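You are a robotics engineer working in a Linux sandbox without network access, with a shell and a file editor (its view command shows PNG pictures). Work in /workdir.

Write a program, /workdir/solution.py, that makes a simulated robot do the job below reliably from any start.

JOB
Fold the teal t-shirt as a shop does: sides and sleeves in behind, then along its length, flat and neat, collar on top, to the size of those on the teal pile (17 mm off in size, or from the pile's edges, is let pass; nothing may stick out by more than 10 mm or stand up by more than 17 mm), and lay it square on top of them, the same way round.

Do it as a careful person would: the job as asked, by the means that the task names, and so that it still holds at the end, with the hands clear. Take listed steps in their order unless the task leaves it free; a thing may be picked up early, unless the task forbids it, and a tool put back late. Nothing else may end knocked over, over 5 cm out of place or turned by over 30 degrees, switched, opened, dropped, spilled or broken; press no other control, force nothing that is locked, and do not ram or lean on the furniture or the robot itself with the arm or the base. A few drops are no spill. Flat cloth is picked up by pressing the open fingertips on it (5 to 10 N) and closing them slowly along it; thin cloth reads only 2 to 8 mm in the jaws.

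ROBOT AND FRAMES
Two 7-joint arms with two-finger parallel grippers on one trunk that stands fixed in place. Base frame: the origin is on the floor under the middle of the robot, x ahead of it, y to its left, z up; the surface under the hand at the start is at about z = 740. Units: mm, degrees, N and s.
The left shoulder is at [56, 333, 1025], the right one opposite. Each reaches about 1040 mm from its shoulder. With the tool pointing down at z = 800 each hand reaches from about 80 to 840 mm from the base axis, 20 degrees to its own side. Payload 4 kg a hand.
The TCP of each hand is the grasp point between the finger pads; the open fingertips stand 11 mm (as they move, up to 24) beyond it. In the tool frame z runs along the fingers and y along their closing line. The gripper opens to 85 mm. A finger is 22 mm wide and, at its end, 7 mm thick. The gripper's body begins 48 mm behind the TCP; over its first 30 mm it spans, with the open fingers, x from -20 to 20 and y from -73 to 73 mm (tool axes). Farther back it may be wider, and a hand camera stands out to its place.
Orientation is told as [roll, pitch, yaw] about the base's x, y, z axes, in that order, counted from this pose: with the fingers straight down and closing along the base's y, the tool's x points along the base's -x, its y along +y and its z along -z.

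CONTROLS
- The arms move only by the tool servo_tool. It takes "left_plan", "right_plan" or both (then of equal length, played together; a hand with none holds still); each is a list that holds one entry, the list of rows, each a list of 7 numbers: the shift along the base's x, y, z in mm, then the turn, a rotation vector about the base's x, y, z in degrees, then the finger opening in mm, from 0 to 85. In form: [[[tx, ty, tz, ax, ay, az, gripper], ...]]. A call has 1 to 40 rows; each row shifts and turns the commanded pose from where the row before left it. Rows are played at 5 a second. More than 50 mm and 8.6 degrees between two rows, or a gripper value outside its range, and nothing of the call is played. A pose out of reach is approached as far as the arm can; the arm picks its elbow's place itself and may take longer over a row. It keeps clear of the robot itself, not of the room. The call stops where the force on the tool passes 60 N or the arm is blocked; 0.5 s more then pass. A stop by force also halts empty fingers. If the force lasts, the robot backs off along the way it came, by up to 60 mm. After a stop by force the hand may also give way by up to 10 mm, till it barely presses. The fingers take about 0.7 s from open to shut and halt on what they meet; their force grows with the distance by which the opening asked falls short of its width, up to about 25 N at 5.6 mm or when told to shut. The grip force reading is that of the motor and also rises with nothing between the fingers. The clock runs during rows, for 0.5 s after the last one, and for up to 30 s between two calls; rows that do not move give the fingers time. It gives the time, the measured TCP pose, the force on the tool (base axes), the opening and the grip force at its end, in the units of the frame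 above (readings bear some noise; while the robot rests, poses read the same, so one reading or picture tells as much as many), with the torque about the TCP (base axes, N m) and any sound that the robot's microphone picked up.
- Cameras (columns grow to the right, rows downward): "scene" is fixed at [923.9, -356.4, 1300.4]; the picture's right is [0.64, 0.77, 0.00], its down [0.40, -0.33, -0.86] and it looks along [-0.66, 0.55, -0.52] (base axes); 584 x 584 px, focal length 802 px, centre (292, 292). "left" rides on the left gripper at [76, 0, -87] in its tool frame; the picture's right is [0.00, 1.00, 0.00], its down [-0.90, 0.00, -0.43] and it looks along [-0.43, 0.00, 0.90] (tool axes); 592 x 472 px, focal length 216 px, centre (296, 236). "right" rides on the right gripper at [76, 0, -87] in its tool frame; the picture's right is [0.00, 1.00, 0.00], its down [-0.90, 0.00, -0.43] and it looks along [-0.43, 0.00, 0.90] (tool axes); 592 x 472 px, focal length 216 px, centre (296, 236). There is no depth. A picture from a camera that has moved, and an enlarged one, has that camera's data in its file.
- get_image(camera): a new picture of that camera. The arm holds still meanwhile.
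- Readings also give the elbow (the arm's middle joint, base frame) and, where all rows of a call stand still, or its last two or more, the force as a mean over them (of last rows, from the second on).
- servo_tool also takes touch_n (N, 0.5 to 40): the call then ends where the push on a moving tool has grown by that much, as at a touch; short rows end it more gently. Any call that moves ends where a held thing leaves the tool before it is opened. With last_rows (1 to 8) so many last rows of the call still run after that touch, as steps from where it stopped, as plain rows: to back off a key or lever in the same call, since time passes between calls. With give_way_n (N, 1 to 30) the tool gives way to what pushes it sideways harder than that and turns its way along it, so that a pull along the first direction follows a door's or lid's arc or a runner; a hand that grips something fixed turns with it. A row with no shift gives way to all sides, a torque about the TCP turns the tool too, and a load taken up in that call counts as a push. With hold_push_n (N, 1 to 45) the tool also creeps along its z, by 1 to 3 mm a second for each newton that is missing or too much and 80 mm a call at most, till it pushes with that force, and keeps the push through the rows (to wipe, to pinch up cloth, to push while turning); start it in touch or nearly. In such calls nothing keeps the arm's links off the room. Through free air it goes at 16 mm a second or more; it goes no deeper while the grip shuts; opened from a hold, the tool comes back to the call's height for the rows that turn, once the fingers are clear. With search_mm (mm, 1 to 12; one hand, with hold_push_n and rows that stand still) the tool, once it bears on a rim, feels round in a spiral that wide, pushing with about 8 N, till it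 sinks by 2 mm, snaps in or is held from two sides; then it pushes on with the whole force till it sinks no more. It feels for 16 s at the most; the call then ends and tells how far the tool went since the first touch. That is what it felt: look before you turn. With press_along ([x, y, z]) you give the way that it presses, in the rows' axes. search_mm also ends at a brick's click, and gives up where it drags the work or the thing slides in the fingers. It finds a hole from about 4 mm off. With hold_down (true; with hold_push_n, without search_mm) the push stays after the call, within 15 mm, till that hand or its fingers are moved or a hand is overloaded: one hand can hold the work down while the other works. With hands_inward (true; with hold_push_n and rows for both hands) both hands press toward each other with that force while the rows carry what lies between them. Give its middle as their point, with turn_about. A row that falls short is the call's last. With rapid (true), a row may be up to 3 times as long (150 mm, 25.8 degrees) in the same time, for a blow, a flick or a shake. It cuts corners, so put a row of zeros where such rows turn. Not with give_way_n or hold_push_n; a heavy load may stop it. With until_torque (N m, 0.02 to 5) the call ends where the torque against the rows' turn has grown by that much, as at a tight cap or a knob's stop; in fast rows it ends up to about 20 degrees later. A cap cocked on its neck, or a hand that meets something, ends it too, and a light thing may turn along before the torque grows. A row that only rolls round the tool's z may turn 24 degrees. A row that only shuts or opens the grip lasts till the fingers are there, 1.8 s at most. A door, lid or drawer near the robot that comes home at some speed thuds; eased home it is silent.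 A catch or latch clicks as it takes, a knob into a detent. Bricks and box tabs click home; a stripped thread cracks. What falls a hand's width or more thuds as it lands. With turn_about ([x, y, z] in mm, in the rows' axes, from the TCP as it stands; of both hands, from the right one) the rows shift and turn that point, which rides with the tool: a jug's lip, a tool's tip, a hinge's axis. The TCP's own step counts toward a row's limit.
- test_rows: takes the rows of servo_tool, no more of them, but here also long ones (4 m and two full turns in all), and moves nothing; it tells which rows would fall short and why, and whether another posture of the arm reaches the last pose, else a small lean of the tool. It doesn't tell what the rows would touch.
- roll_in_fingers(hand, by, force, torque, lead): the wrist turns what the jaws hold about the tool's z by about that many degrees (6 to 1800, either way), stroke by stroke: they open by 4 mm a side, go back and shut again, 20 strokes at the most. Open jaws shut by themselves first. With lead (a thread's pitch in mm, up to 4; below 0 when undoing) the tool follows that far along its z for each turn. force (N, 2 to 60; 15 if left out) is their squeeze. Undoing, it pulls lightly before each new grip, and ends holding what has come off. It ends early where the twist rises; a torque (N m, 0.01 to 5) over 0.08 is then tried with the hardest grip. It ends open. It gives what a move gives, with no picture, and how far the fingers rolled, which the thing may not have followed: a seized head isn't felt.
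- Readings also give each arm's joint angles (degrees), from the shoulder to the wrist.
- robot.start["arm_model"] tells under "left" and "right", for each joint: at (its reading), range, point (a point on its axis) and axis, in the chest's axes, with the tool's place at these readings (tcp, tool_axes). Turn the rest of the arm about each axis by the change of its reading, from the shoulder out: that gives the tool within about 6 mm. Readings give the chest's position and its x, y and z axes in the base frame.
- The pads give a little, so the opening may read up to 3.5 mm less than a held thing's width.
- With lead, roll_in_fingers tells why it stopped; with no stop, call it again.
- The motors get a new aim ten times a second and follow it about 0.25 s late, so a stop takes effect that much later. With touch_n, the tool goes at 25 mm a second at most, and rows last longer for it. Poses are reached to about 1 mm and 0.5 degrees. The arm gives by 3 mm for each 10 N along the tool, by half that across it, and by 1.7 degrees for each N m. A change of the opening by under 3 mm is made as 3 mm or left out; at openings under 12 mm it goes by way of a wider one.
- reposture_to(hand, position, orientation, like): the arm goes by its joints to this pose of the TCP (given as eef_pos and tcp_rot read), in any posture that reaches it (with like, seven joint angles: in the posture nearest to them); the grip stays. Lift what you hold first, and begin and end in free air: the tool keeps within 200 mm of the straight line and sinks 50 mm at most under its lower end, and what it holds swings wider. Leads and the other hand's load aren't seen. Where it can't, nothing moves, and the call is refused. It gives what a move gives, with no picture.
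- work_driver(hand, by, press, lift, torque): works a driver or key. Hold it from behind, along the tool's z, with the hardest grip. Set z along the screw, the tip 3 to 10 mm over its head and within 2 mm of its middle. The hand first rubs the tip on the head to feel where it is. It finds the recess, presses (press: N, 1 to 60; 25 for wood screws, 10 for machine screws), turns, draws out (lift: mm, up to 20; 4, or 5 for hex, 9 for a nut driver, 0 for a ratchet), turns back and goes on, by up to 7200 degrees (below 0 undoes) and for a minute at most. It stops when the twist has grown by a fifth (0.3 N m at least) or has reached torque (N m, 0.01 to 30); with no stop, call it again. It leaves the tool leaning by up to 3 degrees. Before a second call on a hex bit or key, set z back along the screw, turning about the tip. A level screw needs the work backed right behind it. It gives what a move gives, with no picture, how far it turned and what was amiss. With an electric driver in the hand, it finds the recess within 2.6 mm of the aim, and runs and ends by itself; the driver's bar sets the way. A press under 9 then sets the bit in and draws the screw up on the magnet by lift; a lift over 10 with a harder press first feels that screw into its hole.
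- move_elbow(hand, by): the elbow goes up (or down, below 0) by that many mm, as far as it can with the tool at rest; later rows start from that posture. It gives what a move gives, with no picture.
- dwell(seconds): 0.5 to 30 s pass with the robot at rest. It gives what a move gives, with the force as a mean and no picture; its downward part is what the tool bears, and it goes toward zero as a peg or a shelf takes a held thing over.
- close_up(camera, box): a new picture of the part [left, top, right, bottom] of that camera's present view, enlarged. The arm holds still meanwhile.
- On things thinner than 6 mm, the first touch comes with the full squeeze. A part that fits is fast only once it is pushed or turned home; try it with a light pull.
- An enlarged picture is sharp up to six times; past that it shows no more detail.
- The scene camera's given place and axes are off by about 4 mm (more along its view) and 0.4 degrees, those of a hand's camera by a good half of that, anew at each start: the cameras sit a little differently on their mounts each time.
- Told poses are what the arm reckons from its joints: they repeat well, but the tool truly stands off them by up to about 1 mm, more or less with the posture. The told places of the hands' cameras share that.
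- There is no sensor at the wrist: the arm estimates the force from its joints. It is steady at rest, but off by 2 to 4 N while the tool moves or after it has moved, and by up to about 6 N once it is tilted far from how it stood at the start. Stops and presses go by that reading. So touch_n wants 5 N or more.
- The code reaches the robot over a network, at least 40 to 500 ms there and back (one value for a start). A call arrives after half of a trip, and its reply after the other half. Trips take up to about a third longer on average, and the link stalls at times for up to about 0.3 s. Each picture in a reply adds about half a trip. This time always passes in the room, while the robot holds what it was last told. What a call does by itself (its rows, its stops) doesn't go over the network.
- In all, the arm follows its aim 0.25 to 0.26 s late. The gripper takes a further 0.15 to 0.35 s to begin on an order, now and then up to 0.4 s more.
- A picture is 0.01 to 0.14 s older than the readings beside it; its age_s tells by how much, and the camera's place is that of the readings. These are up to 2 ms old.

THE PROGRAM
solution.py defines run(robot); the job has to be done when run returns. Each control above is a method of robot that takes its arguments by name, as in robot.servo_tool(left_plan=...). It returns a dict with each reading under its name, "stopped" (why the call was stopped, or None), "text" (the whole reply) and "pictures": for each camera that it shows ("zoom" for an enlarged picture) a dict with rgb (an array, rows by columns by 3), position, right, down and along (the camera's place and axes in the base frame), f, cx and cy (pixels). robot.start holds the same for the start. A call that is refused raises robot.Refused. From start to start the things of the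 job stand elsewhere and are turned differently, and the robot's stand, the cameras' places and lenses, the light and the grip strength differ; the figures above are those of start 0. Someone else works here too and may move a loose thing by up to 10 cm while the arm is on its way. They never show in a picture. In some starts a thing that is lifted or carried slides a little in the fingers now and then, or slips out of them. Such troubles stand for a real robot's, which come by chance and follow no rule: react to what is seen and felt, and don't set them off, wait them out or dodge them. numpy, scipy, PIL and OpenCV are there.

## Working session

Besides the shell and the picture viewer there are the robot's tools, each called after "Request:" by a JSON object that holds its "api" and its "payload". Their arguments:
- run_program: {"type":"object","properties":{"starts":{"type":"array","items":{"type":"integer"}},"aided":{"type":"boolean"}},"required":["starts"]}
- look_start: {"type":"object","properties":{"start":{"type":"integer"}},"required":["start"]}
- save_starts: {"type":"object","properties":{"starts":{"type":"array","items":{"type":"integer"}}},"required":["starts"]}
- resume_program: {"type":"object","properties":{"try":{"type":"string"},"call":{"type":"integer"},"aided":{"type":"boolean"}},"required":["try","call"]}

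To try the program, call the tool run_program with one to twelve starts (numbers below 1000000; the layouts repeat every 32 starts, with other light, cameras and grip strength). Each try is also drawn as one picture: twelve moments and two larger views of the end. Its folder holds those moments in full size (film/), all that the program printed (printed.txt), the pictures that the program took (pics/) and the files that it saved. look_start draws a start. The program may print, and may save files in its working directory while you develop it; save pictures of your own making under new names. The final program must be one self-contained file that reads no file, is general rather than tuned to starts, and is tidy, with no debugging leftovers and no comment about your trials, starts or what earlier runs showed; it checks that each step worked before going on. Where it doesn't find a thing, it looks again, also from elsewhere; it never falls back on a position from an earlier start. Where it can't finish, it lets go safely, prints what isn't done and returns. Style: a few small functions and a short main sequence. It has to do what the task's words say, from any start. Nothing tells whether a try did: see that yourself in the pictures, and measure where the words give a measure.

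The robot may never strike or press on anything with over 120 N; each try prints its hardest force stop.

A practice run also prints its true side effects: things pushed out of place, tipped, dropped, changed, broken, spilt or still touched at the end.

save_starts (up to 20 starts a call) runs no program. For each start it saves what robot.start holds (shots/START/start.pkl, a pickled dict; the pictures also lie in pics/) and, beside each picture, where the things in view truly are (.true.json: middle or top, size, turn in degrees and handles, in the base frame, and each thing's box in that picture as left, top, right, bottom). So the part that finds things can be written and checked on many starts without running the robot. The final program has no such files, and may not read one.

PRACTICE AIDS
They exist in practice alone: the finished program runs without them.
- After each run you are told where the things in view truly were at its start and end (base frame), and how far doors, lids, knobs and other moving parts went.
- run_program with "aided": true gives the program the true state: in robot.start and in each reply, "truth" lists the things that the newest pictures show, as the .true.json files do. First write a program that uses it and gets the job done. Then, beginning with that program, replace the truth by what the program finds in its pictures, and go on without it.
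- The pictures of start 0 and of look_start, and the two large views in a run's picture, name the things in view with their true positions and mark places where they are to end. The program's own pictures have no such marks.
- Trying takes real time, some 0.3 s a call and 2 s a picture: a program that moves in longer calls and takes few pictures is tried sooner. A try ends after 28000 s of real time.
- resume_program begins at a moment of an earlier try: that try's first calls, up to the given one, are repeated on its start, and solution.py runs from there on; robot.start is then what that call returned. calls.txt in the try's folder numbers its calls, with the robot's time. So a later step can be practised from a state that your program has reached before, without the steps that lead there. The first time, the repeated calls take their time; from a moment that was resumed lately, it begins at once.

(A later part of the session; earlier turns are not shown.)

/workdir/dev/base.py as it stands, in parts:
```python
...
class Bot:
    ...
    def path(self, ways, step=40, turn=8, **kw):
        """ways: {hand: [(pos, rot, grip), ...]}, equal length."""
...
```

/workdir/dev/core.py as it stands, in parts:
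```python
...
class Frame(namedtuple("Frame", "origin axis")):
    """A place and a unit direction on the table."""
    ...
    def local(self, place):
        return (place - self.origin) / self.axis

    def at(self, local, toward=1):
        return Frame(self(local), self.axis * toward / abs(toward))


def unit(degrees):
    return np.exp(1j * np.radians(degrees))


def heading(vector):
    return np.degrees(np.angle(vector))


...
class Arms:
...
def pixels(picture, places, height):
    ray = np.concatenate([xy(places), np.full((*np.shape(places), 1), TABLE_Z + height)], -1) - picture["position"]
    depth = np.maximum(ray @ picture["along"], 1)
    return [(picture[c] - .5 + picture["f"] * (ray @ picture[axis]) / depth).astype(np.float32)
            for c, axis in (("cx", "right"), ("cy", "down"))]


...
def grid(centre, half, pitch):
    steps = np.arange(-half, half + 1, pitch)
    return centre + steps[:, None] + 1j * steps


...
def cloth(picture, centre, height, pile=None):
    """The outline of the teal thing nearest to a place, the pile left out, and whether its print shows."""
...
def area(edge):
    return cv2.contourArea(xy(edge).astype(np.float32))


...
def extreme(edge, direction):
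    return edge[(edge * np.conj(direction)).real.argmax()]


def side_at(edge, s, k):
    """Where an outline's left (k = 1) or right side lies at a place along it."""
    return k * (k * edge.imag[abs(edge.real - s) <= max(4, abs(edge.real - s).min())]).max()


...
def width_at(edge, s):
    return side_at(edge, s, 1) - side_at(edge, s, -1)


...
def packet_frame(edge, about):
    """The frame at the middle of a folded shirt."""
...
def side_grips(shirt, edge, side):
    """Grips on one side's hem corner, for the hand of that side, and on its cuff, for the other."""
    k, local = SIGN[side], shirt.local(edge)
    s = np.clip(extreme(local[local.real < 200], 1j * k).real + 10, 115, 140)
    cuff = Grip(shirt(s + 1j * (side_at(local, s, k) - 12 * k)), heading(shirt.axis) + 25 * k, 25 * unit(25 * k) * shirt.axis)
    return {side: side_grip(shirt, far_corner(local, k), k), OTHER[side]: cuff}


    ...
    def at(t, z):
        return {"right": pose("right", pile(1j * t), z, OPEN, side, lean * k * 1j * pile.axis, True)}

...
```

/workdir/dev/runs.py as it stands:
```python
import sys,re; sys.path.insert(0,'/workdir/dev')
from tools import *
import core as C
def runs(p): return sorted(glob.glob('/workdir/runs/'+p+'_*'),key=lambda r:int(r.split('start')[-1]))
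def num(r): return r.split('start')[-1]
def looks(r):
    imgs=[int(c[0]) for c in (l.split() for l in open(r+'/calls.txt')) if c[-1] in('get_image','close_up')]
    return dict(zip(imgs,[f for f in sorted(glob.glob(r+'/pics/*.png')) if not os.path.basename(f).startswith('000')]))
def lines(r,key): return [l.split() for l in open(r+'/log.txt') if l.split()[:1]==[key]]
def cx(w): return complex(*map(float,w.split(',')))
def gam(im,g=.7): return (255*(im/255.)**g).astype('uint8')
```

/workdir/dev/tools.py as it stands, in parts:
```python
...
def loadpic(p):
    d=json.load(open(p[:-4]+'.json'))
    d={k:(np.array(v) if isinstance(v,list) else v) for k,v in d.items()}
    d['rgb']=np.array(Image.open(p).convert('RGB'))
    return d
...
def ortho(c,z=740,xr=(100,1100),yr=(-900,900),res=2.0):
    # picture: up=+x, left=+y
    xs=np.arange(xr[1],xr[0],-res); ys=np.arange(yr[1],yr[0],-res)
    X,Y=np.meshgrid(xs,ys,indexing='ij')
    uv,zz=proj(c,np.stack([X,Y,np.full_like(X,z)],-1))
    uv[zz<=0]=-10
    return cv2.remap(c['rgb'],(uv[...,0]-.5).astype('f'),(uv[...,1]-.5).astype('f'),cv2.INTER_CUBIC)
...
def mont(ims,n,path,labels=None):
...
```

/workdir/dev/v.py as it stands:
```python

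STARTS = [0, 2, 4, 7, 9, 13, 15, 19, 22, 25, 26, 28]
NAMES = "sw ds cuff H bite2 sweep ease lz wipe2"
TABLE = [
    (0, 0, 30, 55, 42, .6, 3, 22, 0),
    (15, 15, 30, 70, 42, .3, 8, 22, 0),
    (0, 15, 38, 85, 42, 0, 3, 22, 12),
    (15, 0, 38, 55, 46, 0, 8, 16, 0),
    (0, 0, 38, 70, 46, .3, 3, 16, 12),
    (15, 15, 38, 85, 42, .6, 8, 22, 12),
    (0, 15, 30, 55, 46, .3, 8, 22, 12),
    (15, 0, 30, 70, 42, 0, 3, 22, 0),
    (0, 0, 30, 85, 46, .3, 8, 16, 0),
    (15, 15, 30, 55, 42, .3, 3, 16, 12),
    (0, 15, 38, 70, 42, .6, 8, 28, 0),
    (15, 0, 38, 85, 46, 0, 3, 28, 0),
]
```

```bash
cd /workdir/dev; for v in 028 031 032; do grep -n "goal, near\|^STRIP\|np.clip(inset\|\.22 \*" core_$v.py | cut -c1-150; echo; done; sed -n '/> take_packet/,/> pat/p' ../runs/033_start11/log.txt | cut -c1-170 | head -30
```

```text
22:STRIP = 172  # between the side folds, which widen later
730:    goal, near = pile.at(1j * (at.imag - 2)), at.real - hang
739:        poses["left"][2] -= .22 * (sum(complex(*p[4:6]) for p in poses.values()) / pile.axis).imag

22:STRIP = 172  # between the side folds, which widen later
773:    goal, near = pile.at(-5 + 1j * (at.imag - 3.5)), at.real - hang
782:        poses["left"][2] -= .22 * (sum(complex(*p[4:6]) for p in poses.values()) / pile.axis).imag

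22:STRIP = 175  # between the side folds, which widen later
813:    goal, near = pile.at(-5 + 1j * (at.imag - 3.5)), at.real - hang
822:        poses["left"][2] -= .22 * (sum(complex(*p[4:6]) for p in poses.values()) / pile.axis).imag

> take_packet 68
69[202|1450] L 722,75,330,3,t24 F0,-2,1 g85.1/0 j24,44,-4 R 498,-332,289,-0,t9 F1,2,2 g85.1/0 j7,13,10 
  FIND 70 left 782,77 h3 z14 face True s -97..124 t -95..99 [[869, 126, 749], [867, 22, 755], [823, 133, 760], [782, 84, 748], [898, 66, 753]] 776.0
NOTE P 221x 188 192 186
71[208|1457] L 843,157,37,3,t26 F-0,0,-1 g67.3/0 j2,68,-17 R 852,7,38,3,t33 F-1,2,4 g67.3/0 j21,70,2 
72[210|1478] L 845,161,-4,3,t26 F-1,3,8 g69.5/3 j2,71,-16 R 851,7,-0,3,t33 F-1,3,4 g67.3/0 j21,73,1 
73[212|1502] L 846,162,-4,3,t26 F-0,4,9 g69.9/3 j2,71,-16 R 852,6,-1,3,t33 F-3,2,8 g68.0/2 j21,73,2 
74[215|1548] L 849,141,3,3,t26 F1,-3,10 g7.6/20 j3,72,-17 R 856,24,6,3,t34 F1,4,9 g8.4/26 j22,73,2 
75[216|1572] L 846,141,6,3,t26 F2,-5,2 g6.8/17 j3,71,-17 R 854,24,11,3,t34 F-1,5,4 g8.0/25 j22,73,2 
76[218|1606] L 821,140,76,3,t29 F-2,-3,1 g6.5/16 j-1,62,-21 R 827,23,77,3,t35 F1,4,3 g7.6/25 j16,66,-6 
77[219|1639] L 821,140,77,3,t30 F-1,-1,0 g6.5/17 j-2,63,-22 R 826,23,77,3,t34 F-2,4,2 g7.6/25 j16,66,-6 STOP stopped in row 5 (left hand): the force on the tool changed b
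> stack 79
80[223|1711] L 676,131,260,3,t22 F0,-2,-1 g6.5/16 j-2,43,-22 R 683,17,261,3,t24 F-2,3,1 g7.6/25 j18,49,-5 
81[224|1740] R 683,17,261,3,t24 F-2,3,1 g7.6/25 j18,49,-5  move_elbow
82[226|1806] L 548,-130,261,-18,t22 F-2,-2,-2 g6.1/16 j25,50,-25 R 514,-233,261,-17,t10 F0,3,2 g7.6/24 j7,19,2 
83[231|1930] L 696,-278,83,-17,t41 F-1,1,2 g6.1/16 j32,68,-21 R 665,-380,80,-18,t22 F-0,3,2 g7.6/24 j-8,39,1 
84[234|1980] L 703,-255,190,-18,t41 F-1,3,1 g40.5/0 j30,61,-22 R 658,-401,192,-18,t22 F-2,3,2 g39.5/0 j-9,30,3 
85[238|1984] L 498,333,290,0,t9 F1,-2,-0 g84.7/0 j-12,13,-14 
86[240|1986] L 498,333,289,0,t9 F0,-1,-0 g84.7/0 j-12,14,-14 R 573,-308,291,-0,t9 F-1,1,2 g85.1/0 j5,22,3 
  RESULT 87 L 631,-308 -18.0 [[719, -300, 809], [675, -392, 819], [678, -283, 826], [624, -301, 810], [724, -358, 809]] 847.0
NOTE L -104..118 87/117 88/110 90/102 max 93/117 pile-2-1 z847
> pat 87
```

```bash
cd /workdir/dev; W=6 python3 y.py 033 200 packet,L,F 0,8,11,21,24,26
```

```text
(no output)
```

View /tmp/o.jpg

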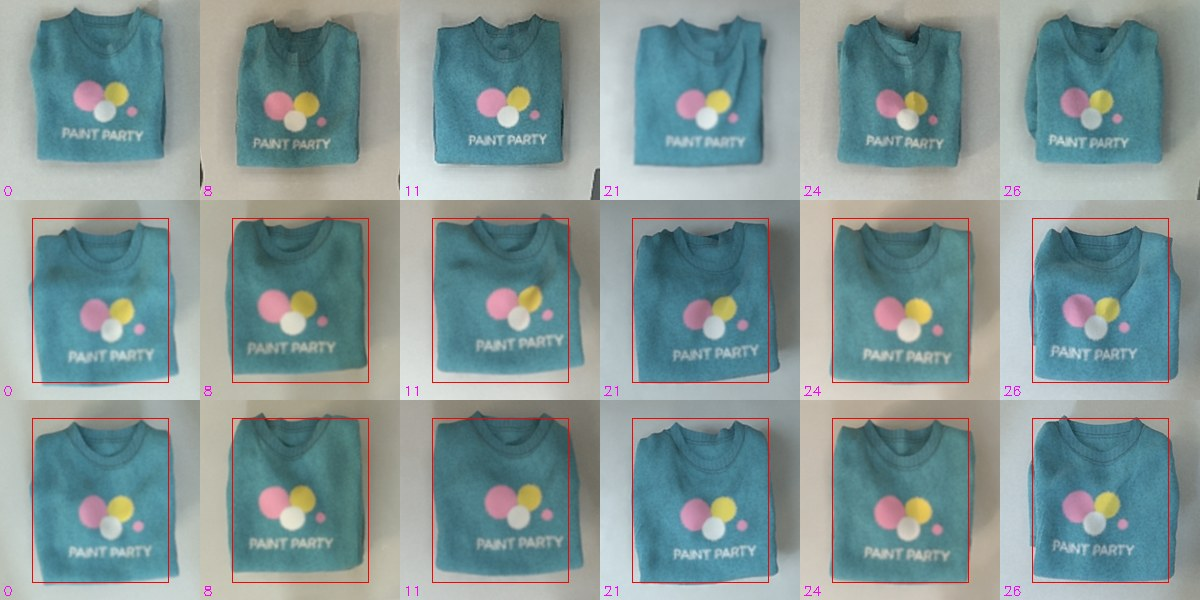

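```bash
cd /workdir/dev; cat > skew.py <<'P'
from runs import *
OFF={'028':-2j,'030':None,'031':-5-3.5j,'032':-5-3.5j,'033':-5-5.5j}
def patch(f,fr,z,R=130):
    c=loadpic(f); g=C.grid(0,R,1.); 
    return g, cv2.remap(c['rgb'],*C.pixels(c,fr(g),z),cv2.INTER_CUBIC).astype('f')
def marks(f,fr,z):
    g,im=patch(f,fr,z); 
    c=loadpic(f); tab=np.median(c['rgb'][:250][c['rgb'][:250].sum(-1)>np.percentile(c['rgb'][:250].sum(-1),55)],axis=0)
    r,gg,b=np.moveaxis(im/tab+.01,-1,0)
    pink=(r>1.2*gg)&(b>1.05*gg)&(r>.4); yel=(gg>1.4*b)&(r>gg*.98)&(r>.5)
    def big(m):
        n,l,st,ce=cv2.connectedComponentsWithStats(m.astype('uint8')); i=1+st[1:,4].argmax(); return g[l==i].mean()
    p,y=big(pink),big(yel)
    # text line: bright pixels 45..85 behind the pink dot
    w=(g.real<p.real-42)&(g.real>p.real-80)&(abs(g.imag-(p.imag-16))<58)
    v=np.clip(r-np.percentile(r[w],50)-.05,0,None)*w
    m=(v*g).sum()/v.sum(); q=(v*(g-m)**2).sum()
    return p,y,m,(np.degrees(np.angle(-q))/2)
rows=[]
for t in sys.argv[1:]:
  for r in runs(t):
    R=[l for l in lines(r,'RESULT') if l[2]=='L']
    if not R: continue
    L=looks(r); txt=open(r+'/log.txt').read().split('\n')
    pk=[l for l in lines(r,'FIND') if l[5]=='z14'][-1]
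    about=C.Frame(cx(pk[3]),C.unit(float(pk[4][1:])))
    pl=[l for l in txt[:[i for i,l in enumerate(txt) if l.startswith('> take_packet')][0]] if l.startswith('pile')][-1].split()
    pile=C.Frame(cx(pl[1]),C.unit(float(pl[2])))
    edge,_=C.cloth(loadpic(L[int(pk[1])]),about.origin,14,None); P=C.packet_frame(edge,about)
    a=marks(L[int(pk[1])],P,20); b=marks(L[int(R[0][1])],pile,88)
    i=[i for i,l in enumerate(txt) if l.startswith('> stack')][0]
    def parse(l):
        return [ (np.array(m[0].split(','),float),float(m[1]),np.array(m[2].split(','),float),float(m[3]),float(m[4])) for m in re.findall(r'[LR] ([-\d,]+),t(\d+) F([-\d,]+) g([\d.]+)/(\d+)',l)]
    st=parse([l for l in txt[:i] if ' L ' in l and ' R ' in l][-1]); sl=[parse(l) for l in txt[i:] if ' L ' in l and ' R ' in l][:3]
    pin=parse([l for l in txt[:i] if ' L ' in l and ' R ' in l][-3])
    hp=[P.local(complex(*x[0][:2])) for x in pin]; he=[pile.local(complex(*x[0][:2])) for x in sl[2]]
    top=P.local(edge)
    row=dict(t=t,n=num(r),dp=(b[0]+b[1]-a[0]-a[1])/2,dm=b[2]-a[2],rot=b[3]-a[3],h=C.heading(pile.axis),o=pile.origin,gl=st[0][3],gr=st[1][3],tl=sl[2][0][1],tr=sl[2][1][1],zl=sl[2][0][0][2],zr=sl[2][1][0][2],hp=hp,he=he,tl1=sl[1][0][1],tr1=sl[1][1][1],pr=(a[0]+a[1]).imag/2,w=C.width_at(top,-20),pf=[x[2] for x in st])
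    rows.append(row)
    print(t,f"{num(r):>3} dots{row['dp'].imag:+5.1f} text{row['dm'].real:+5.1f}{row['dm'].imag:+6.1f} rot{row['rot']:+5.1f} | h{row['h']:+4.0f} {pile.origin.real:.0f},{pile.origin.imag:.0f} g{row['gl']}/{row['gr']} t{row['tl']:.0f}/{row['tr']:.0f} z{row['zl']-row['zr']:+.0f} pin {(hp[0]+hp[1]).imag/2:+.1f} ds{(hp[0]-hp[1]).real:+.0f} z{pin[0][0][2]-pin[1][0][2]:+.0f} end {(he[0]+he[1]).imag/2:+.1f} print{row['pr']:+.0f}")
pickle.dump(rows,open('/tmp/rows.pkl','wb'))
P
python3 skew.py 028 030 031 032 033
```

```text
028   1 dots +1.1 text+12.8  -5.5 rot +2.3 | h -14 504,-264 g7.1/6.8 t30/22 z+4 pin +1.5 ds+1 z+3 end -1.0 print+5
028   6 dots -0.2 text+11.1  -2.2 rot -3.9 | h -16 681,-335 g6.6/6.2 t50/22 z+4 pin +1.7 ds+0 z+0 end -2.3 print+7
028   8 dots +4.5 text+14.1  +7.1 rot +0.5 | h  -4 595,-383 g8.8/6.4 t39/22 z+4 pin -0.4 ds+2 z+0 end -2.8 print+15
028  11 dots -0.4 text+17.2  -3.4 rot +2.9 | h -17 635,-310 g6.8/6.1 t39/22 z+4 pin +0.0 ds-0 z-2 end -1.2 print-18
028  20 dots -3.7 text +8.2  -6.5 rot +1.0 | h +34 610,-259 g6.8/6.5 t30/22 z+3 pin -0.5 ds+2 z+1 end -1.4 print-5
028  21 dots -5.0 text+10.5  -7.5 rot +2.1 | h -30 528,-269 g5.3/7.7 t30/22 z+4 pin +0.2 ds+0 z+4 end -1.2 print-12
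028  23 dots -1.1 text+11.5  -0.5 rot +0.6 | h +16 613,-213 g6.5/6.5 t29/22 z+4 pin -0.3 ds-2 z-1 end -2.5 print-2
028  29 dots -2.0 text+10.4  +4.0 rot -0.0 | h -10 650,-252 g8.4/6.4 t30/22 z+3 pin -0.2 ds+0 z+0 end -0.6 print+9
028  30 dots -1.3 text+10.3  +0.8 rot +0.7 | h  -1 644,-268 g7.3/5.3 t30/22 z+3 pin +2.1 ds+0 z+2 end -1.9 print+4
028  68 dots +2.6 text+15.6 +11.3 rot +1.7 | h +25 470,-221 g7.2/6.4 t30/22 z+2 pin -0.6 ds-0 z-1 end -1.6 print+12
028  76 dots -0.5 text +6.0  +7.2 rot +0.3 | h +36 501,-573 g7.6/6.4 t57/22 z+12 pin +1.0 ds+1 z+1 end -2.0 print+21
028  83 dots -0.3 text +8.9  -3.2 rot -0.1 | h +14 684,-205 g6.4/6.0 t29/22 z+3 pin +2.6 ds-2 z+1 end -1.3 print+3
031   9 dots -2.3 text +2.6  +3.8 rot +3.5 | h  +7 543,-397 g7.2/7.6 t30/22 z+1 pin +4.4 ds-0 z-2 end -1.7 print+11
031  13 dots +0.5 text +4.0  +1.7 rot +3.2 | h  +2 499,-286 g8.4/5.9 t30/22 z+2 pin +1.5 ds+0 z+2 end -3.1 print+6
031  16 dots -4.5 text +7.0  -3.2 rot +0.4 | h +30 492,-242 g7.1/6.8 t29/22 z+2 pin -0.4 ds-1 z+2 end -5.1 print+7
031  25 dots -3.6 text +2.7  +1.7 rot +1.2 | h -24 575,-371 g6.8/6.8 t41/22 z+3 pin -0.7 ds+0 z-1 end -3.9 print+2
031  27 dots +4.6 text +6.2  +1.3 rot -0.5 | h  -0 483,-152 g7.2/5.5 t30/22 z+3 pin -0.5 ds+1 z+0 end -2.8 print+26
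031  28 dots -2.1 text+12.1  -3.8 rot -1.4 | h -32 611,-182 g6.0/6.4 t30/23 z+2 pin +2.6 ds-1 z+0 end -2.6 print+8
031  31 dots -7.9 text +0.6  -4.7 rot +0.2 | h -26 640,-272 g8.5/6.7 t40/22 z+2 pin +2.0 ds+1 z-2 end -3.3 print+12
032   2 dots-10.6 text +4.0  -3.2 rot -0.6 | h +11 487,-295 g7.7/6.8 t29/22 z+3 pin -1.3 ds-1 z-1 end -5.6 print+16
032   4 dots -4.3 text +8.5  -6.1 rot +1.3 | h +25 462,-218 g6.8/6.4 t30/22 z+3 pin -1.2 ds-1 z+0 end -5.1 print+2
032   5 dots -4.9 text +3.6  -4.3 rot -1.4 | h +25 528,-541 g7.0/5.8 t54/22 z+9 pin +0.2 ds-2 z-3 end -3.3 print+1
032   7 dots +4.8 text +9.3  +8.3 rot +2.1 | h -15 568,-316 g4.8/6.0 t30/22 z+1 pin -1.5 ds+0 z-2 end -4.0 print+12
032  12 dots +0.9 text +3.9  +5.8 rot +1.1 | h +34 503,-573 g9.0/5.8 t60/23 z+11 pin -0.2 ds+1 z+3 end -5.1 print+26
032  14 dots -4.8 text+10.1  +0.7 rot -2.8 | h  -2 586,-391 g7.3/6.8 t39/22 z+5 pin +0.6 ds+1 z-1 end -2.5 print+10
032  15 dots +2.1 text +4.6  +4.5 rot -0.5 | h -13 573,-151 g6.7/7.1 t30/22 z+4 pin +2.0 ds-0 z+2 end -1.2 print+16
032  18 dots +2.4 text -1.5  +2.1 rot -0.7 | h  +6 617,-445 g8.4/6.4 t47/22 z+4 pin -2.5 ds+2 z-6 end -5.3 print+13
033   0 dots -9.1 text -0.4  -9.5 rot +5.3 | h -25 613,-261 g5.2/7.1 t35/22 z+3 pin +2.8 ds-1 z+3 end -2.9 print-4
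033   1 dots -6.0 text +8.0  -5.6 rot -1.5 | h -13 504,-264 g7.8/6.8 t30/22 z+4 pin -0.7 ds-1 z+2 end -5.2 print+3
033   8 dots +4.1 text +6.6  +0.4 rot +0.0 | h  -5 595,-383 g7.2/6.4 t39/23 z+3 pin +0.4 ds+3 z-1 end -6.0 print+10
033  10 dots -3.6 text +3.8  -3.2 rot +3.5 | h +32 639,-291 g8.0/6.7 t29/22 z+2 pin +0.9 ds-1 z+3 end -5.9 print+3
033  11 dots-11.8 text+12.5 -12.4 rot +2.6 | h -18 633,-308 g6.5/7.6 t41/22 z+3 pin -0.6 ds-2 z-5 end -5.7 print-11
033  19 dots-12.4 text +9.5 -13.5 rot +0.6 | h +14 682,-205 g6.0/6.4 t30/22 z+2 pin +2.0 ds-2 z+2 end -4.1 print+17
033  21 dots -8.4 text +2.7 -15.0 rot +2.2 | h -30 527,-269 g6.5/6.0 t30/22 z+2 pin +2.0 ds-2 z+5 end -3.5 print-8
033  22 dots-10.6 text -1.7  -9.7 rot +4.0 | h  -4 617,-331 g7.7/6.4 t36/22 z+5 pin +0.5 ds+0 z+2 end -6.7 print+12
033  24 dots -0.6 text -1.2  -0.0 rot -0.6 | h -17 548,-320 g7.6/6.8 t30/22 z+3 pin -2.0 ds-2 z-3 end -8.8 print-5
033  26 dots -4.2 text +6.9  -7.1 rot +0.3 | h +24 718,-266 g5.2/6.3 t35/22 z+2 pin +1.2 ds+0 z-5 end -4.4 print+14
```

```bash
cd /workdir/dev; python3 - <<'P'
import pickle,numpy as np,itertools
R=pickle.load(open('/tmp/rows.pkl','rb'))
off={'028':-2,'031':-3.5,'032':-3.5,'033':-5.5}
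F=lambda r:dict(pr=r['pr'],dg=r['gl']-r['gr'],h=r['h'],tl=r['tl'],dz=r['zl']-r['zr'],pin=sum(r['hp']).imag/2,end=sum(r['he']).imag/2-off[r['t']],w=r['w'],ds=(r['hp'][0]-r['hp'][1]).real,new=float(r['t']=='033'),gl=r['gl'],fz=r['pf'][0][2]-r['pf'][1][2],fy=r['pf'][0][1]+r['pf'][1][1])
for name,y in (('dots',[r['dp'].imag-off[r['t']] for r in R]),('text',[r['dm'].imag-off[r['t']] for r in R])):
    y=np.array(y); X=[F(r) for r in R]; print(name,'mean',y.mean().round(1),'sd',y.std().round(1),{t:np.mean([v for v,r in zip(y,R) if r['t']==t]).round(1) for t in off})
    res=[]
    for n in (1,2,3):
        for c in itertools.combinations(X[0],n):
            A=np.array([[1]+[x[k] for k in c] for x in X]); b=np.linalg.lstsq(A,y,rcond=None)[0]
            H=A@np.linalg.pinv(A); loo=(y-A@b)/(1-np.diag(H)); res.append((np.sqrt((loo**2).mean()).round(2),c,b.round(2)))
        for x in sorted([r for r in res if len(r[1])==n],key=lambda r:r[0])[:3]: print('  ',*x)
P
```

```text
dots mean 0.9 sd 4.2 {'028': np.float64(1.5), '031': np.float64(1.3), '032': np.float64(1.7), '033': np.float64(-0.8)}
   3.93 ('ds',) [1.14 1.42]
   4.16 ('pr',) [-0.    0.14]
   4.19 ('dg',) [0.31 0.99]
   3.98 ('dg', 'ds') [0.79 0.55 1.27]
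   3.98 ('pin', 'ds') [ 1.38 -0.47  1.4 ]
   3.98 ('w', 'ds') [19.55 -0.1   1.37]
   3.94 ('dg', 'ds', 'gl') [17.54  2.41  1.32 -2.52]
   4.01 ('dg', 'tl', 'ds') [ 2.47  0.64 -0.05  1.32]
   4.01 ('dg', 'dz', 'ds') [ 1.28  0.65 -0.15  1.27]
text mean 1.7 sd 5.6 {'028': np.float64(2.1), '031': np.float64(3.0), '032': np.float64(4.5), '033': np.float64(-2.1)}
   4.96 ('pr',) [-0.25  0.3 ]
   5.36 ('ds',) [1.98 1.7 ]
   5.36 ('new',) [ 3.07 -5.14]
   4.8 ('pr', 'new') [ 1.04  0.26 -3.93]
   4.94 ('pr', 'pin') [ 0.19  0.3  -0.93]
   4.99 ('pr', 'ds') [0.24 0.25 0.92]
   4.78 ('pr', 'pin', 'new') [ 1.39  0.27 -0.86 -3.74]
   4.82 ('pr', 'new', 'fy') [ 1.52  0.25 -5.38  0.85]
   4.86 ('pr', 'dg', 'new') [ 0.77  0.23  0.7  -3.65]
```

```bash
cd /workdir/dev; diff <(sed -n '/^def side_grips/,/^def fold_length/p' core_028.py) <(sed -n '/^def side_grips/,/^def fold_length/p' core.py); sed -n '/> drag/,/> fold_length/p' ../runs/033_start11/log.txt | cut -c1-150 | tail -24; W=6 python3 y.py 033 200 drag1,turn_in1,turn_in2 0,11,21,19,22,26
```

```text
40[119|800] L 588,-93,29,-21,t25 F1,-2,0 g38.4/0 j44,51,3 R 861,17,28,4,t37 F-0,-0,2 g38.4/0 j24,71,-8 
41[122|818] L 589,-94,2,-21,t26 F-2,0,7 g38.8/1 j45,53,4 R 860,17,-0,4,t37 F-1,2,4 g38.4/0 j24,73,-6 
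42[124|839] L 589,-94,2,-21,t26 F-2,0,7 g38.8/1 j45,53,4 R 861,17,-0,4,t37 F-3,1,7 g38.8/0 j25,73,-6 
43[126|866] L 591,-95,1,-21,t25 F-0,-1,7 g3.2/26 j45,53,4 R 862,19,1,4,t38 F-0,1,7 g3.2/26 j25,73,-6 
44[127|878] L 588,-93,8,-21,t25 F1,-1,1 g3.2/26 j45,53,3 R 862,17,10,4,t37 F0,1,3 g3.2/25 j24,72,-7 
45[129|909] L 593,-173,14,-21,t25 F2,-1,-3 g3.2/26 j49,58,3 R 865,-63,14,4,t32 F-1,3,4 g3.2/26 j10,71,-20 
> turn_in 45
46[132|963] L 578,69,15,-6,t47 F0,2,-0 g3.2/26 j-28,67,-51 R 861,5,11,4,t46 F-0,-0,2 g3.2/25 j37,76,12 
47[135|985] L 568,93,125,-6,t47 F-1,1,-1 g30.0/0 j-36,54,-61 R 836,10,120,4,t46 F0,0,3 g30.4/0 j39,65,10 
48[139|990] L 595,57,428,4,t18 F1,-1,-1 g84.7/0 j21,35,-31 R 498,-332,290,-0,t9 F1,1,2 g85.1/0 j-9,13,-11 
  FIND 49 left 655,61 h4 z9 face False s -207..227 t -99..232 [[873, 210, 742], [863, 8, 761], [561, 110, 762], [538, 281, 747], [457, 36, 742]] 773.0
50[144|996] L 856,205,29,2,t22 F1,-0,1 g38.0/0 j0,71,-30 R 554,273,28,27,t25 F1,-1,3 g38.4/0 j54,64,-3 
51[147|1010] L 857,206,-0,2,t23 F-3,-2,7 g38.4/0 j0,73,-29 R 554,272,2,27,t25 F0,2,2 g38.4/0 j54,66,-3 
52[149|1028] L 857,206,-0,2,t23 F-3,-2,7 g38.4/1 j0,73,-29 R 554,273,1,27,t25 F-1,0,7 g38.4/0 j54,66,-2 
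53[156|1111] L 859,204,0,2,t23 F-0,-2,7 g2.5/26 j0,73,-29 R 556,273,1,27,t26 F-1,1,6 g4.4/7 j54,66,-3 
54[158|1136] L 858,205,7,2,t23 F-1,-1,-1 g2.5/26 j0,73,-29 R 555,273,9,27,t25 F-1,2,3 g4.0/7 j54,65,-3 
> turn_in 54
55[161|1180] L 858,135,8,2,t40 F0,-3,-0 g2.5/26 j24,73,-4 R 561,55,15,12,t47 F-1,0,4 g4.0/6 j-10,66,-48 
56[164|1202] L 838,124,119,2,t40 F1,-2,-1 g30.4/0 j24,62,-8 R 553,29,125,12,t47 F-3,1,4 g30.0/0 j-18,53,-57 
57[166|1205] L 598,57,430,2,t18 F0,-1,-2 g84.7/0 j24,35,-22 R 499,-333,290,0,t9 F-1,3,2 g85.1/0 j-39,20,-52 
58[169|1208] R 498,-333,290,0,t9 F-1,2,2 g85.1/0 j-10,13,-12  reposture_to
  FIND 59 left 658,59 h2 z9 face False s -206..229 t -82..111 [[873, 128, 753], [869, 23, 761], [568, 115, 756], [555, 37, 766], [462, 41, 742]] 774.0
NOTE W 182 181 182 184 188 179
> fold_length 59
```

View /tmp/o.jpg

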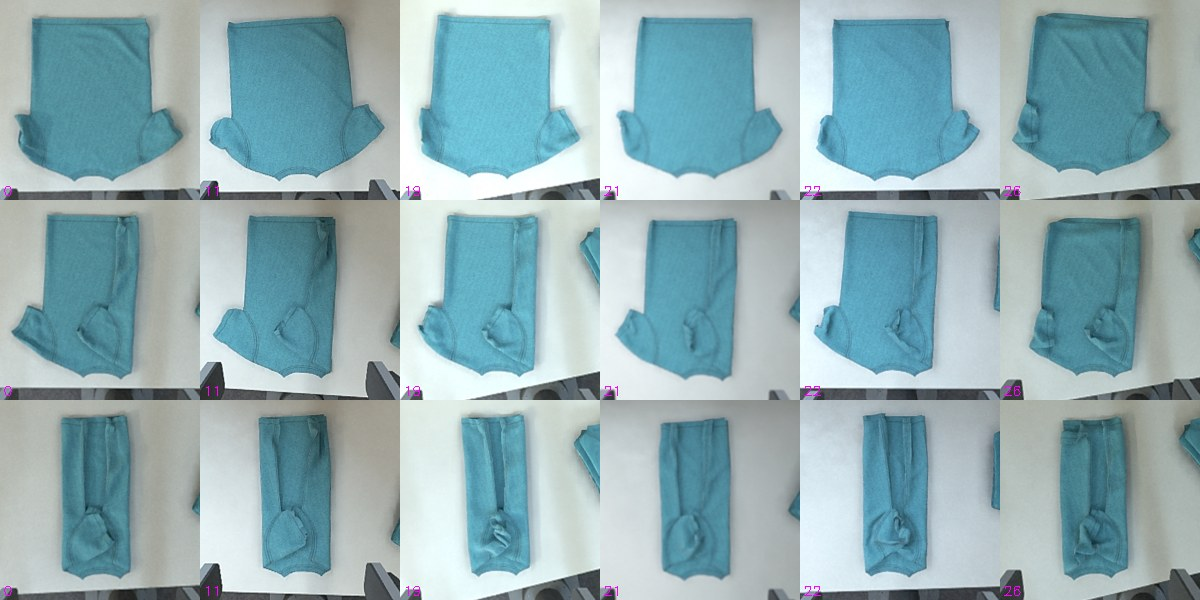

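```bash
cd /workdir/dev; cat > wreg.py <<'P'
from runs import *
import itertools
ST={'027':172,'028':172,'030':172,'031':172,'032':175,'033':175}
rows=[]
for t in ST:
  for r in runs(t):
    if not os.path.exists(r+'/log.txt'): continue
    steps=[l[1] for l in lines(r,'>')]
    if steps.count('turn_in')!=2 or 'fold_length' not in steps: continue
    L=looks(r); F=[l for l in lines(r,'FIND') if l[5]=='z9']
    if len(F)!=2: continue
    pl=lines(r,'pile')[0]; pile=C.Frame(cx(pl[1]),C.unit(float(pl[2])))
    E=[C.cloth(loadpic(L[int(f[1])]),cx(f[3]),9,pile)[0] for f in F]
    sh=C.Frame(cx(F[0][3]),C.unit(float(F[0][4][1:]))).at(-215)
    a,b=(s+1j*C.side_at(sh.local(E[0]),s,-1) for s in (70,370))
    s2=sh.at(a,b-a).at(-70+.5j*ST[t])
    g=C.side_grips(s2,E[0],'left'); e0,e1=s2.local(E[0]),s2.local(E[1])
    cuff,hem=s2.local(g['right'].place),s2.local(g['left'].place)
    row=dict(t=t,n=num(r),cuff=cuff.imag-ST[t]/2,cs=cuff.real,hem=hem.imag-ST[t]/2,body=C.side_at(e0,230,1)-ST[t]/2,body2=C.side_at(e0,320,1)-ST[t]/2,sh=C.side_at(e0,50,1)-ST[t]/2,ext=e0.imag.max()-ST[t]/2,
      exs=C.extreme(e0,1j).real,ar=C.area(np.where(e0.imag>ST[t]/2,e0,e0.real+.5j*ST[t]))/1000,
      L=[C.side_at(e1,s,1)-ST[t]/2 for s in (45,100,160,220,300,390)],R=[-C.side_at(e1,s,-1)-ST[t]/2 for s in (45,100,160,220,300,390)])
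    rows.append(row)
pickle.dump(rows,open('/tmp/w.pkl','wb'))
P
python3 wreg.py; cat > wreg2.py <<'P'
import pickle,numpy as np,itertools
R=pickle.load(open('/tmp/w.pkl','rb')); print(len(R))
K='cuff cs hem body body2 sh ext exs ar'.split()
print({k:(round(np.mean([r[k] for r in R])),round(np.std([r[k] for r in R]))) for k in K})
print('L',np.mean([r['L'] for r in R],0).round(1),np.std([r['L'] for r in R],0).round(1))
print('R',np.mean([r['R'] for r in R],0).round(1),np.std([r['R'] for r in R],0).round(1))
for name,sl in (('near',slice(0,3)),('far',slice(4,6))):
    y=np.array([np.mean(r['L'][sl])+np.mean(r['R'][sl]) for r in R]); print(name,y.mean().round(1),y.std().round(1))
    for n in (1,2,3):
        res=[]
        for c in itertools.combinations(K,n):
            A=np.array([[1]+[x[k]-np.mean([q[k] for q in R]) for k in c] for x in R]); b=np.linalg.lstsq(A,y,rcond=None)[0]
            H=A@np.linalg.pinv(A); loo=(y-A@b)/(1-np.diag(H)); res.append((np.sqrt((loo**2).mean()).round(2),c,b.round(2)))
        for x in sorted(res,key=lambda r:r[0])[:2]: print('  ',*x)
P
python3 wreg2.py
```

```text
62
{'cuff': (122, 20), 'cs': (127, 10), 'hem': (61, 7), 'body': (74, 7), 'body2': (74, 7), 'sh': (77, 9), 'ext': (139, 19), 'exs': (116, 22), 'ar': (35, 4)}
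L [ 2.3  4.5  5.3  8.  10.8 11.7] [11.9 10.7  9.2  7.9  5.9  4.8]
R [ -7.3  -7.   -9.1  -9.8  -9.6 -14.3] [8.7 7.3 6.3 4.8 3.5 3.2]
near -3.8 6.1
   6.22 ('exs',) [-3.77 -0.04]
   6.25 ('body',) [-3.77 -0.09]
   6.18 ('ext', 'exs') [-3.77  0.08 -0.07]
   6.21 ('cuff', 'exs') [-3.77  0.07 -0.07]
   6.18 ('body2', 'ext', 'exs') [-3.77 -0.16  0.1  -0.07]
   6.18 ('sh', 'ext', 'exs') [-3.77 -0.11  0.09 -0.09]
far -0.7 5.0
   4.46 ('body2',) [-0.74 -0.36]
   4.63 ('body',) [-0.74 -0.29]
   4.48 ('body2', 'exs') [-0.74 -0.35 -0.02]
   4.49 ('body', 'body2') [-0.74  0.18 -0.55]
   4.48 ('body', 'body2', 'exs') [-0.74  0.32 -0.67 -0.04]
   4.5 ('cs', 'body2', 'exs') [-0.74  0.15 -0.33 -0.08]
```

```bash
cd /workdir/dev; ls ../runs | grep -E "start(3|35|67)$"; ls ../shots/3 ../shots/3/pics; python3 - <<'P'
import json,glob
from runs import *
f=glob.glob('/workdir/shots/3/pics/*scene.true.json')[0]
for t in json.load(open(f)): print({k:v for k,v in t.items() if k not in('box',)})
r=[r for r in sorted(glob.glob('/workdir/runs/*_start3'))][-1]; print(r); print(open(r+'/log.txt').read()[:1200])
L=looks(r); fs=list(L.values())[:2]
ims=[grid(ortho(loadpic(f),740,(-100,1200),(-900,900),3.6),(-100,1200),(-900,900),3.6,200) for f in fs]
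mont(ims,2,'/tmp/o.jpg')
P
```

```text
009_start3
../shots/3:
pics
start.pkl

../shots/3/pics:
000_left.json
000_left.png
000_left.true.json
000_right.json
000_right.png
000_right.true.json
000_scene.json
000_scene.png
000_scene.true.jsonTraceback (most recent call last):
  File "<stdin>", line 4, in <module>
AttributeError: 'str' object has no attribute 'items'
```

View /tmp/o.jpg

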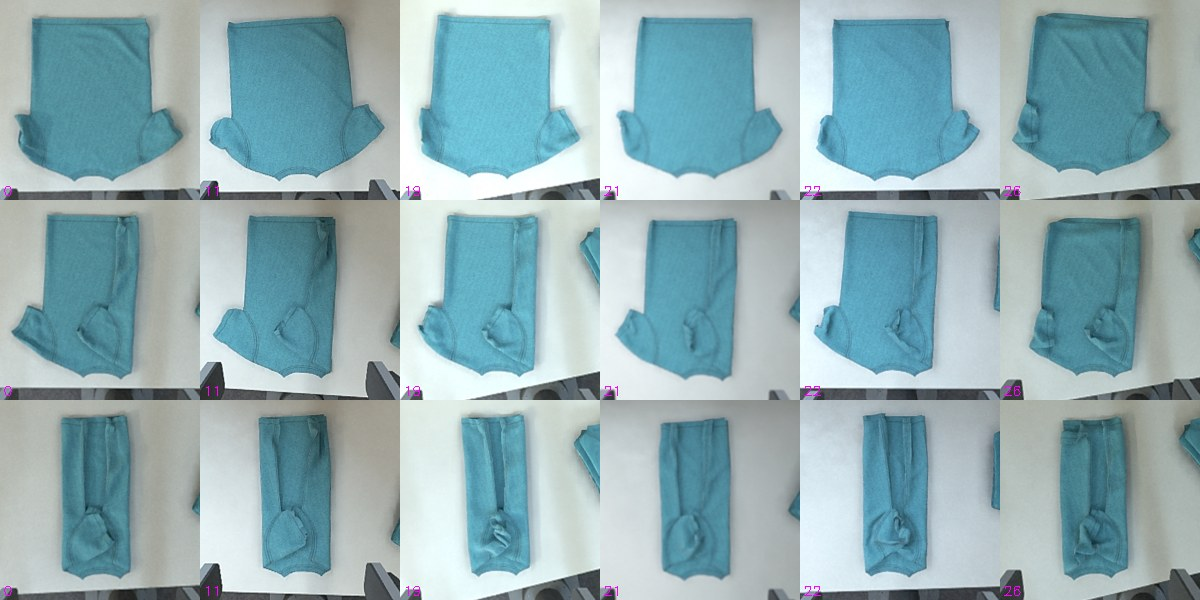

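```bash
cd /workdir/dev; python3 - <<'P'
import json,glob
from runs import *
f=glob.glob('/workdir/shots/3/pics/*scene.true.json')[0]
print(str(json.load(open(f)))[:1500])
r='/workdir/runs/009_start3'
fs=[f for f in sorted(glob.glob(r+'/pics/*.png')) if '000_' not in f][:2]; print(fs)
ims=[grid(ortho(loadpic(f),740,(-100,1200),(-1000,800),3.6),(-100,1200),(-1000,800),3.6,200) for f in fs]
mont(ims,2,'/tmp/o.jpg')
P
```

```text
{'time_s': 0.0, 'things': [{'name': 'teal t-shirt', 'centre': [541.0, -419.0, 764.0], 'corners': [[526.0, -536.0, 742.0], [652.0, -368.0, 767.0], [578.0, -296.0, 752.0], [439.0, -450.0, 751.0]], 'top_z': 808.0, 'own_corners': [[564.0, -399.0, 741.0], [539.0, -399.0, 741.0], [509.0, -463.0, 741.0], [517.0, -341.0, 747.0]], 'lies_open': 0.23, 'neck': [570.0, -473.0, 750.0], 'box': [60, 382, 308, 580]}, {'name': 'folded teal t-shirt', 'centre': [285.0, -692.0, 792.0], 'size': [189.0, 229.0, 21.0], 'yaw': -166.0, 'tilt': 0, 'foot_top_z': [782.0, 802.0]}, {'name': 'folded teal t-shirt', 'centre': [292.0, -692.0, 771.0], 'size': [189.0, 229.0, 21.0], 'yaw': -165.0, 'tilt': 0, 'foot_top_z': [758.0, 783.0], 'box': [0, 305, 9, 350]}, {'name': 'folded teal t-shirt', 'centre': [284.0, -688.0, 750.0], 'size': [189.0, 229.0, 21.0], 'yaw': -168.0, 'tilt': 0, 'foot_top_z': [738.0, 762.0], 'box': [0, 290, 16, 361]}]}
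['/workdir/runs/009_start3/pics/002_left.png', '/workdir/runs/009_start3/pics/003_right.png']
```

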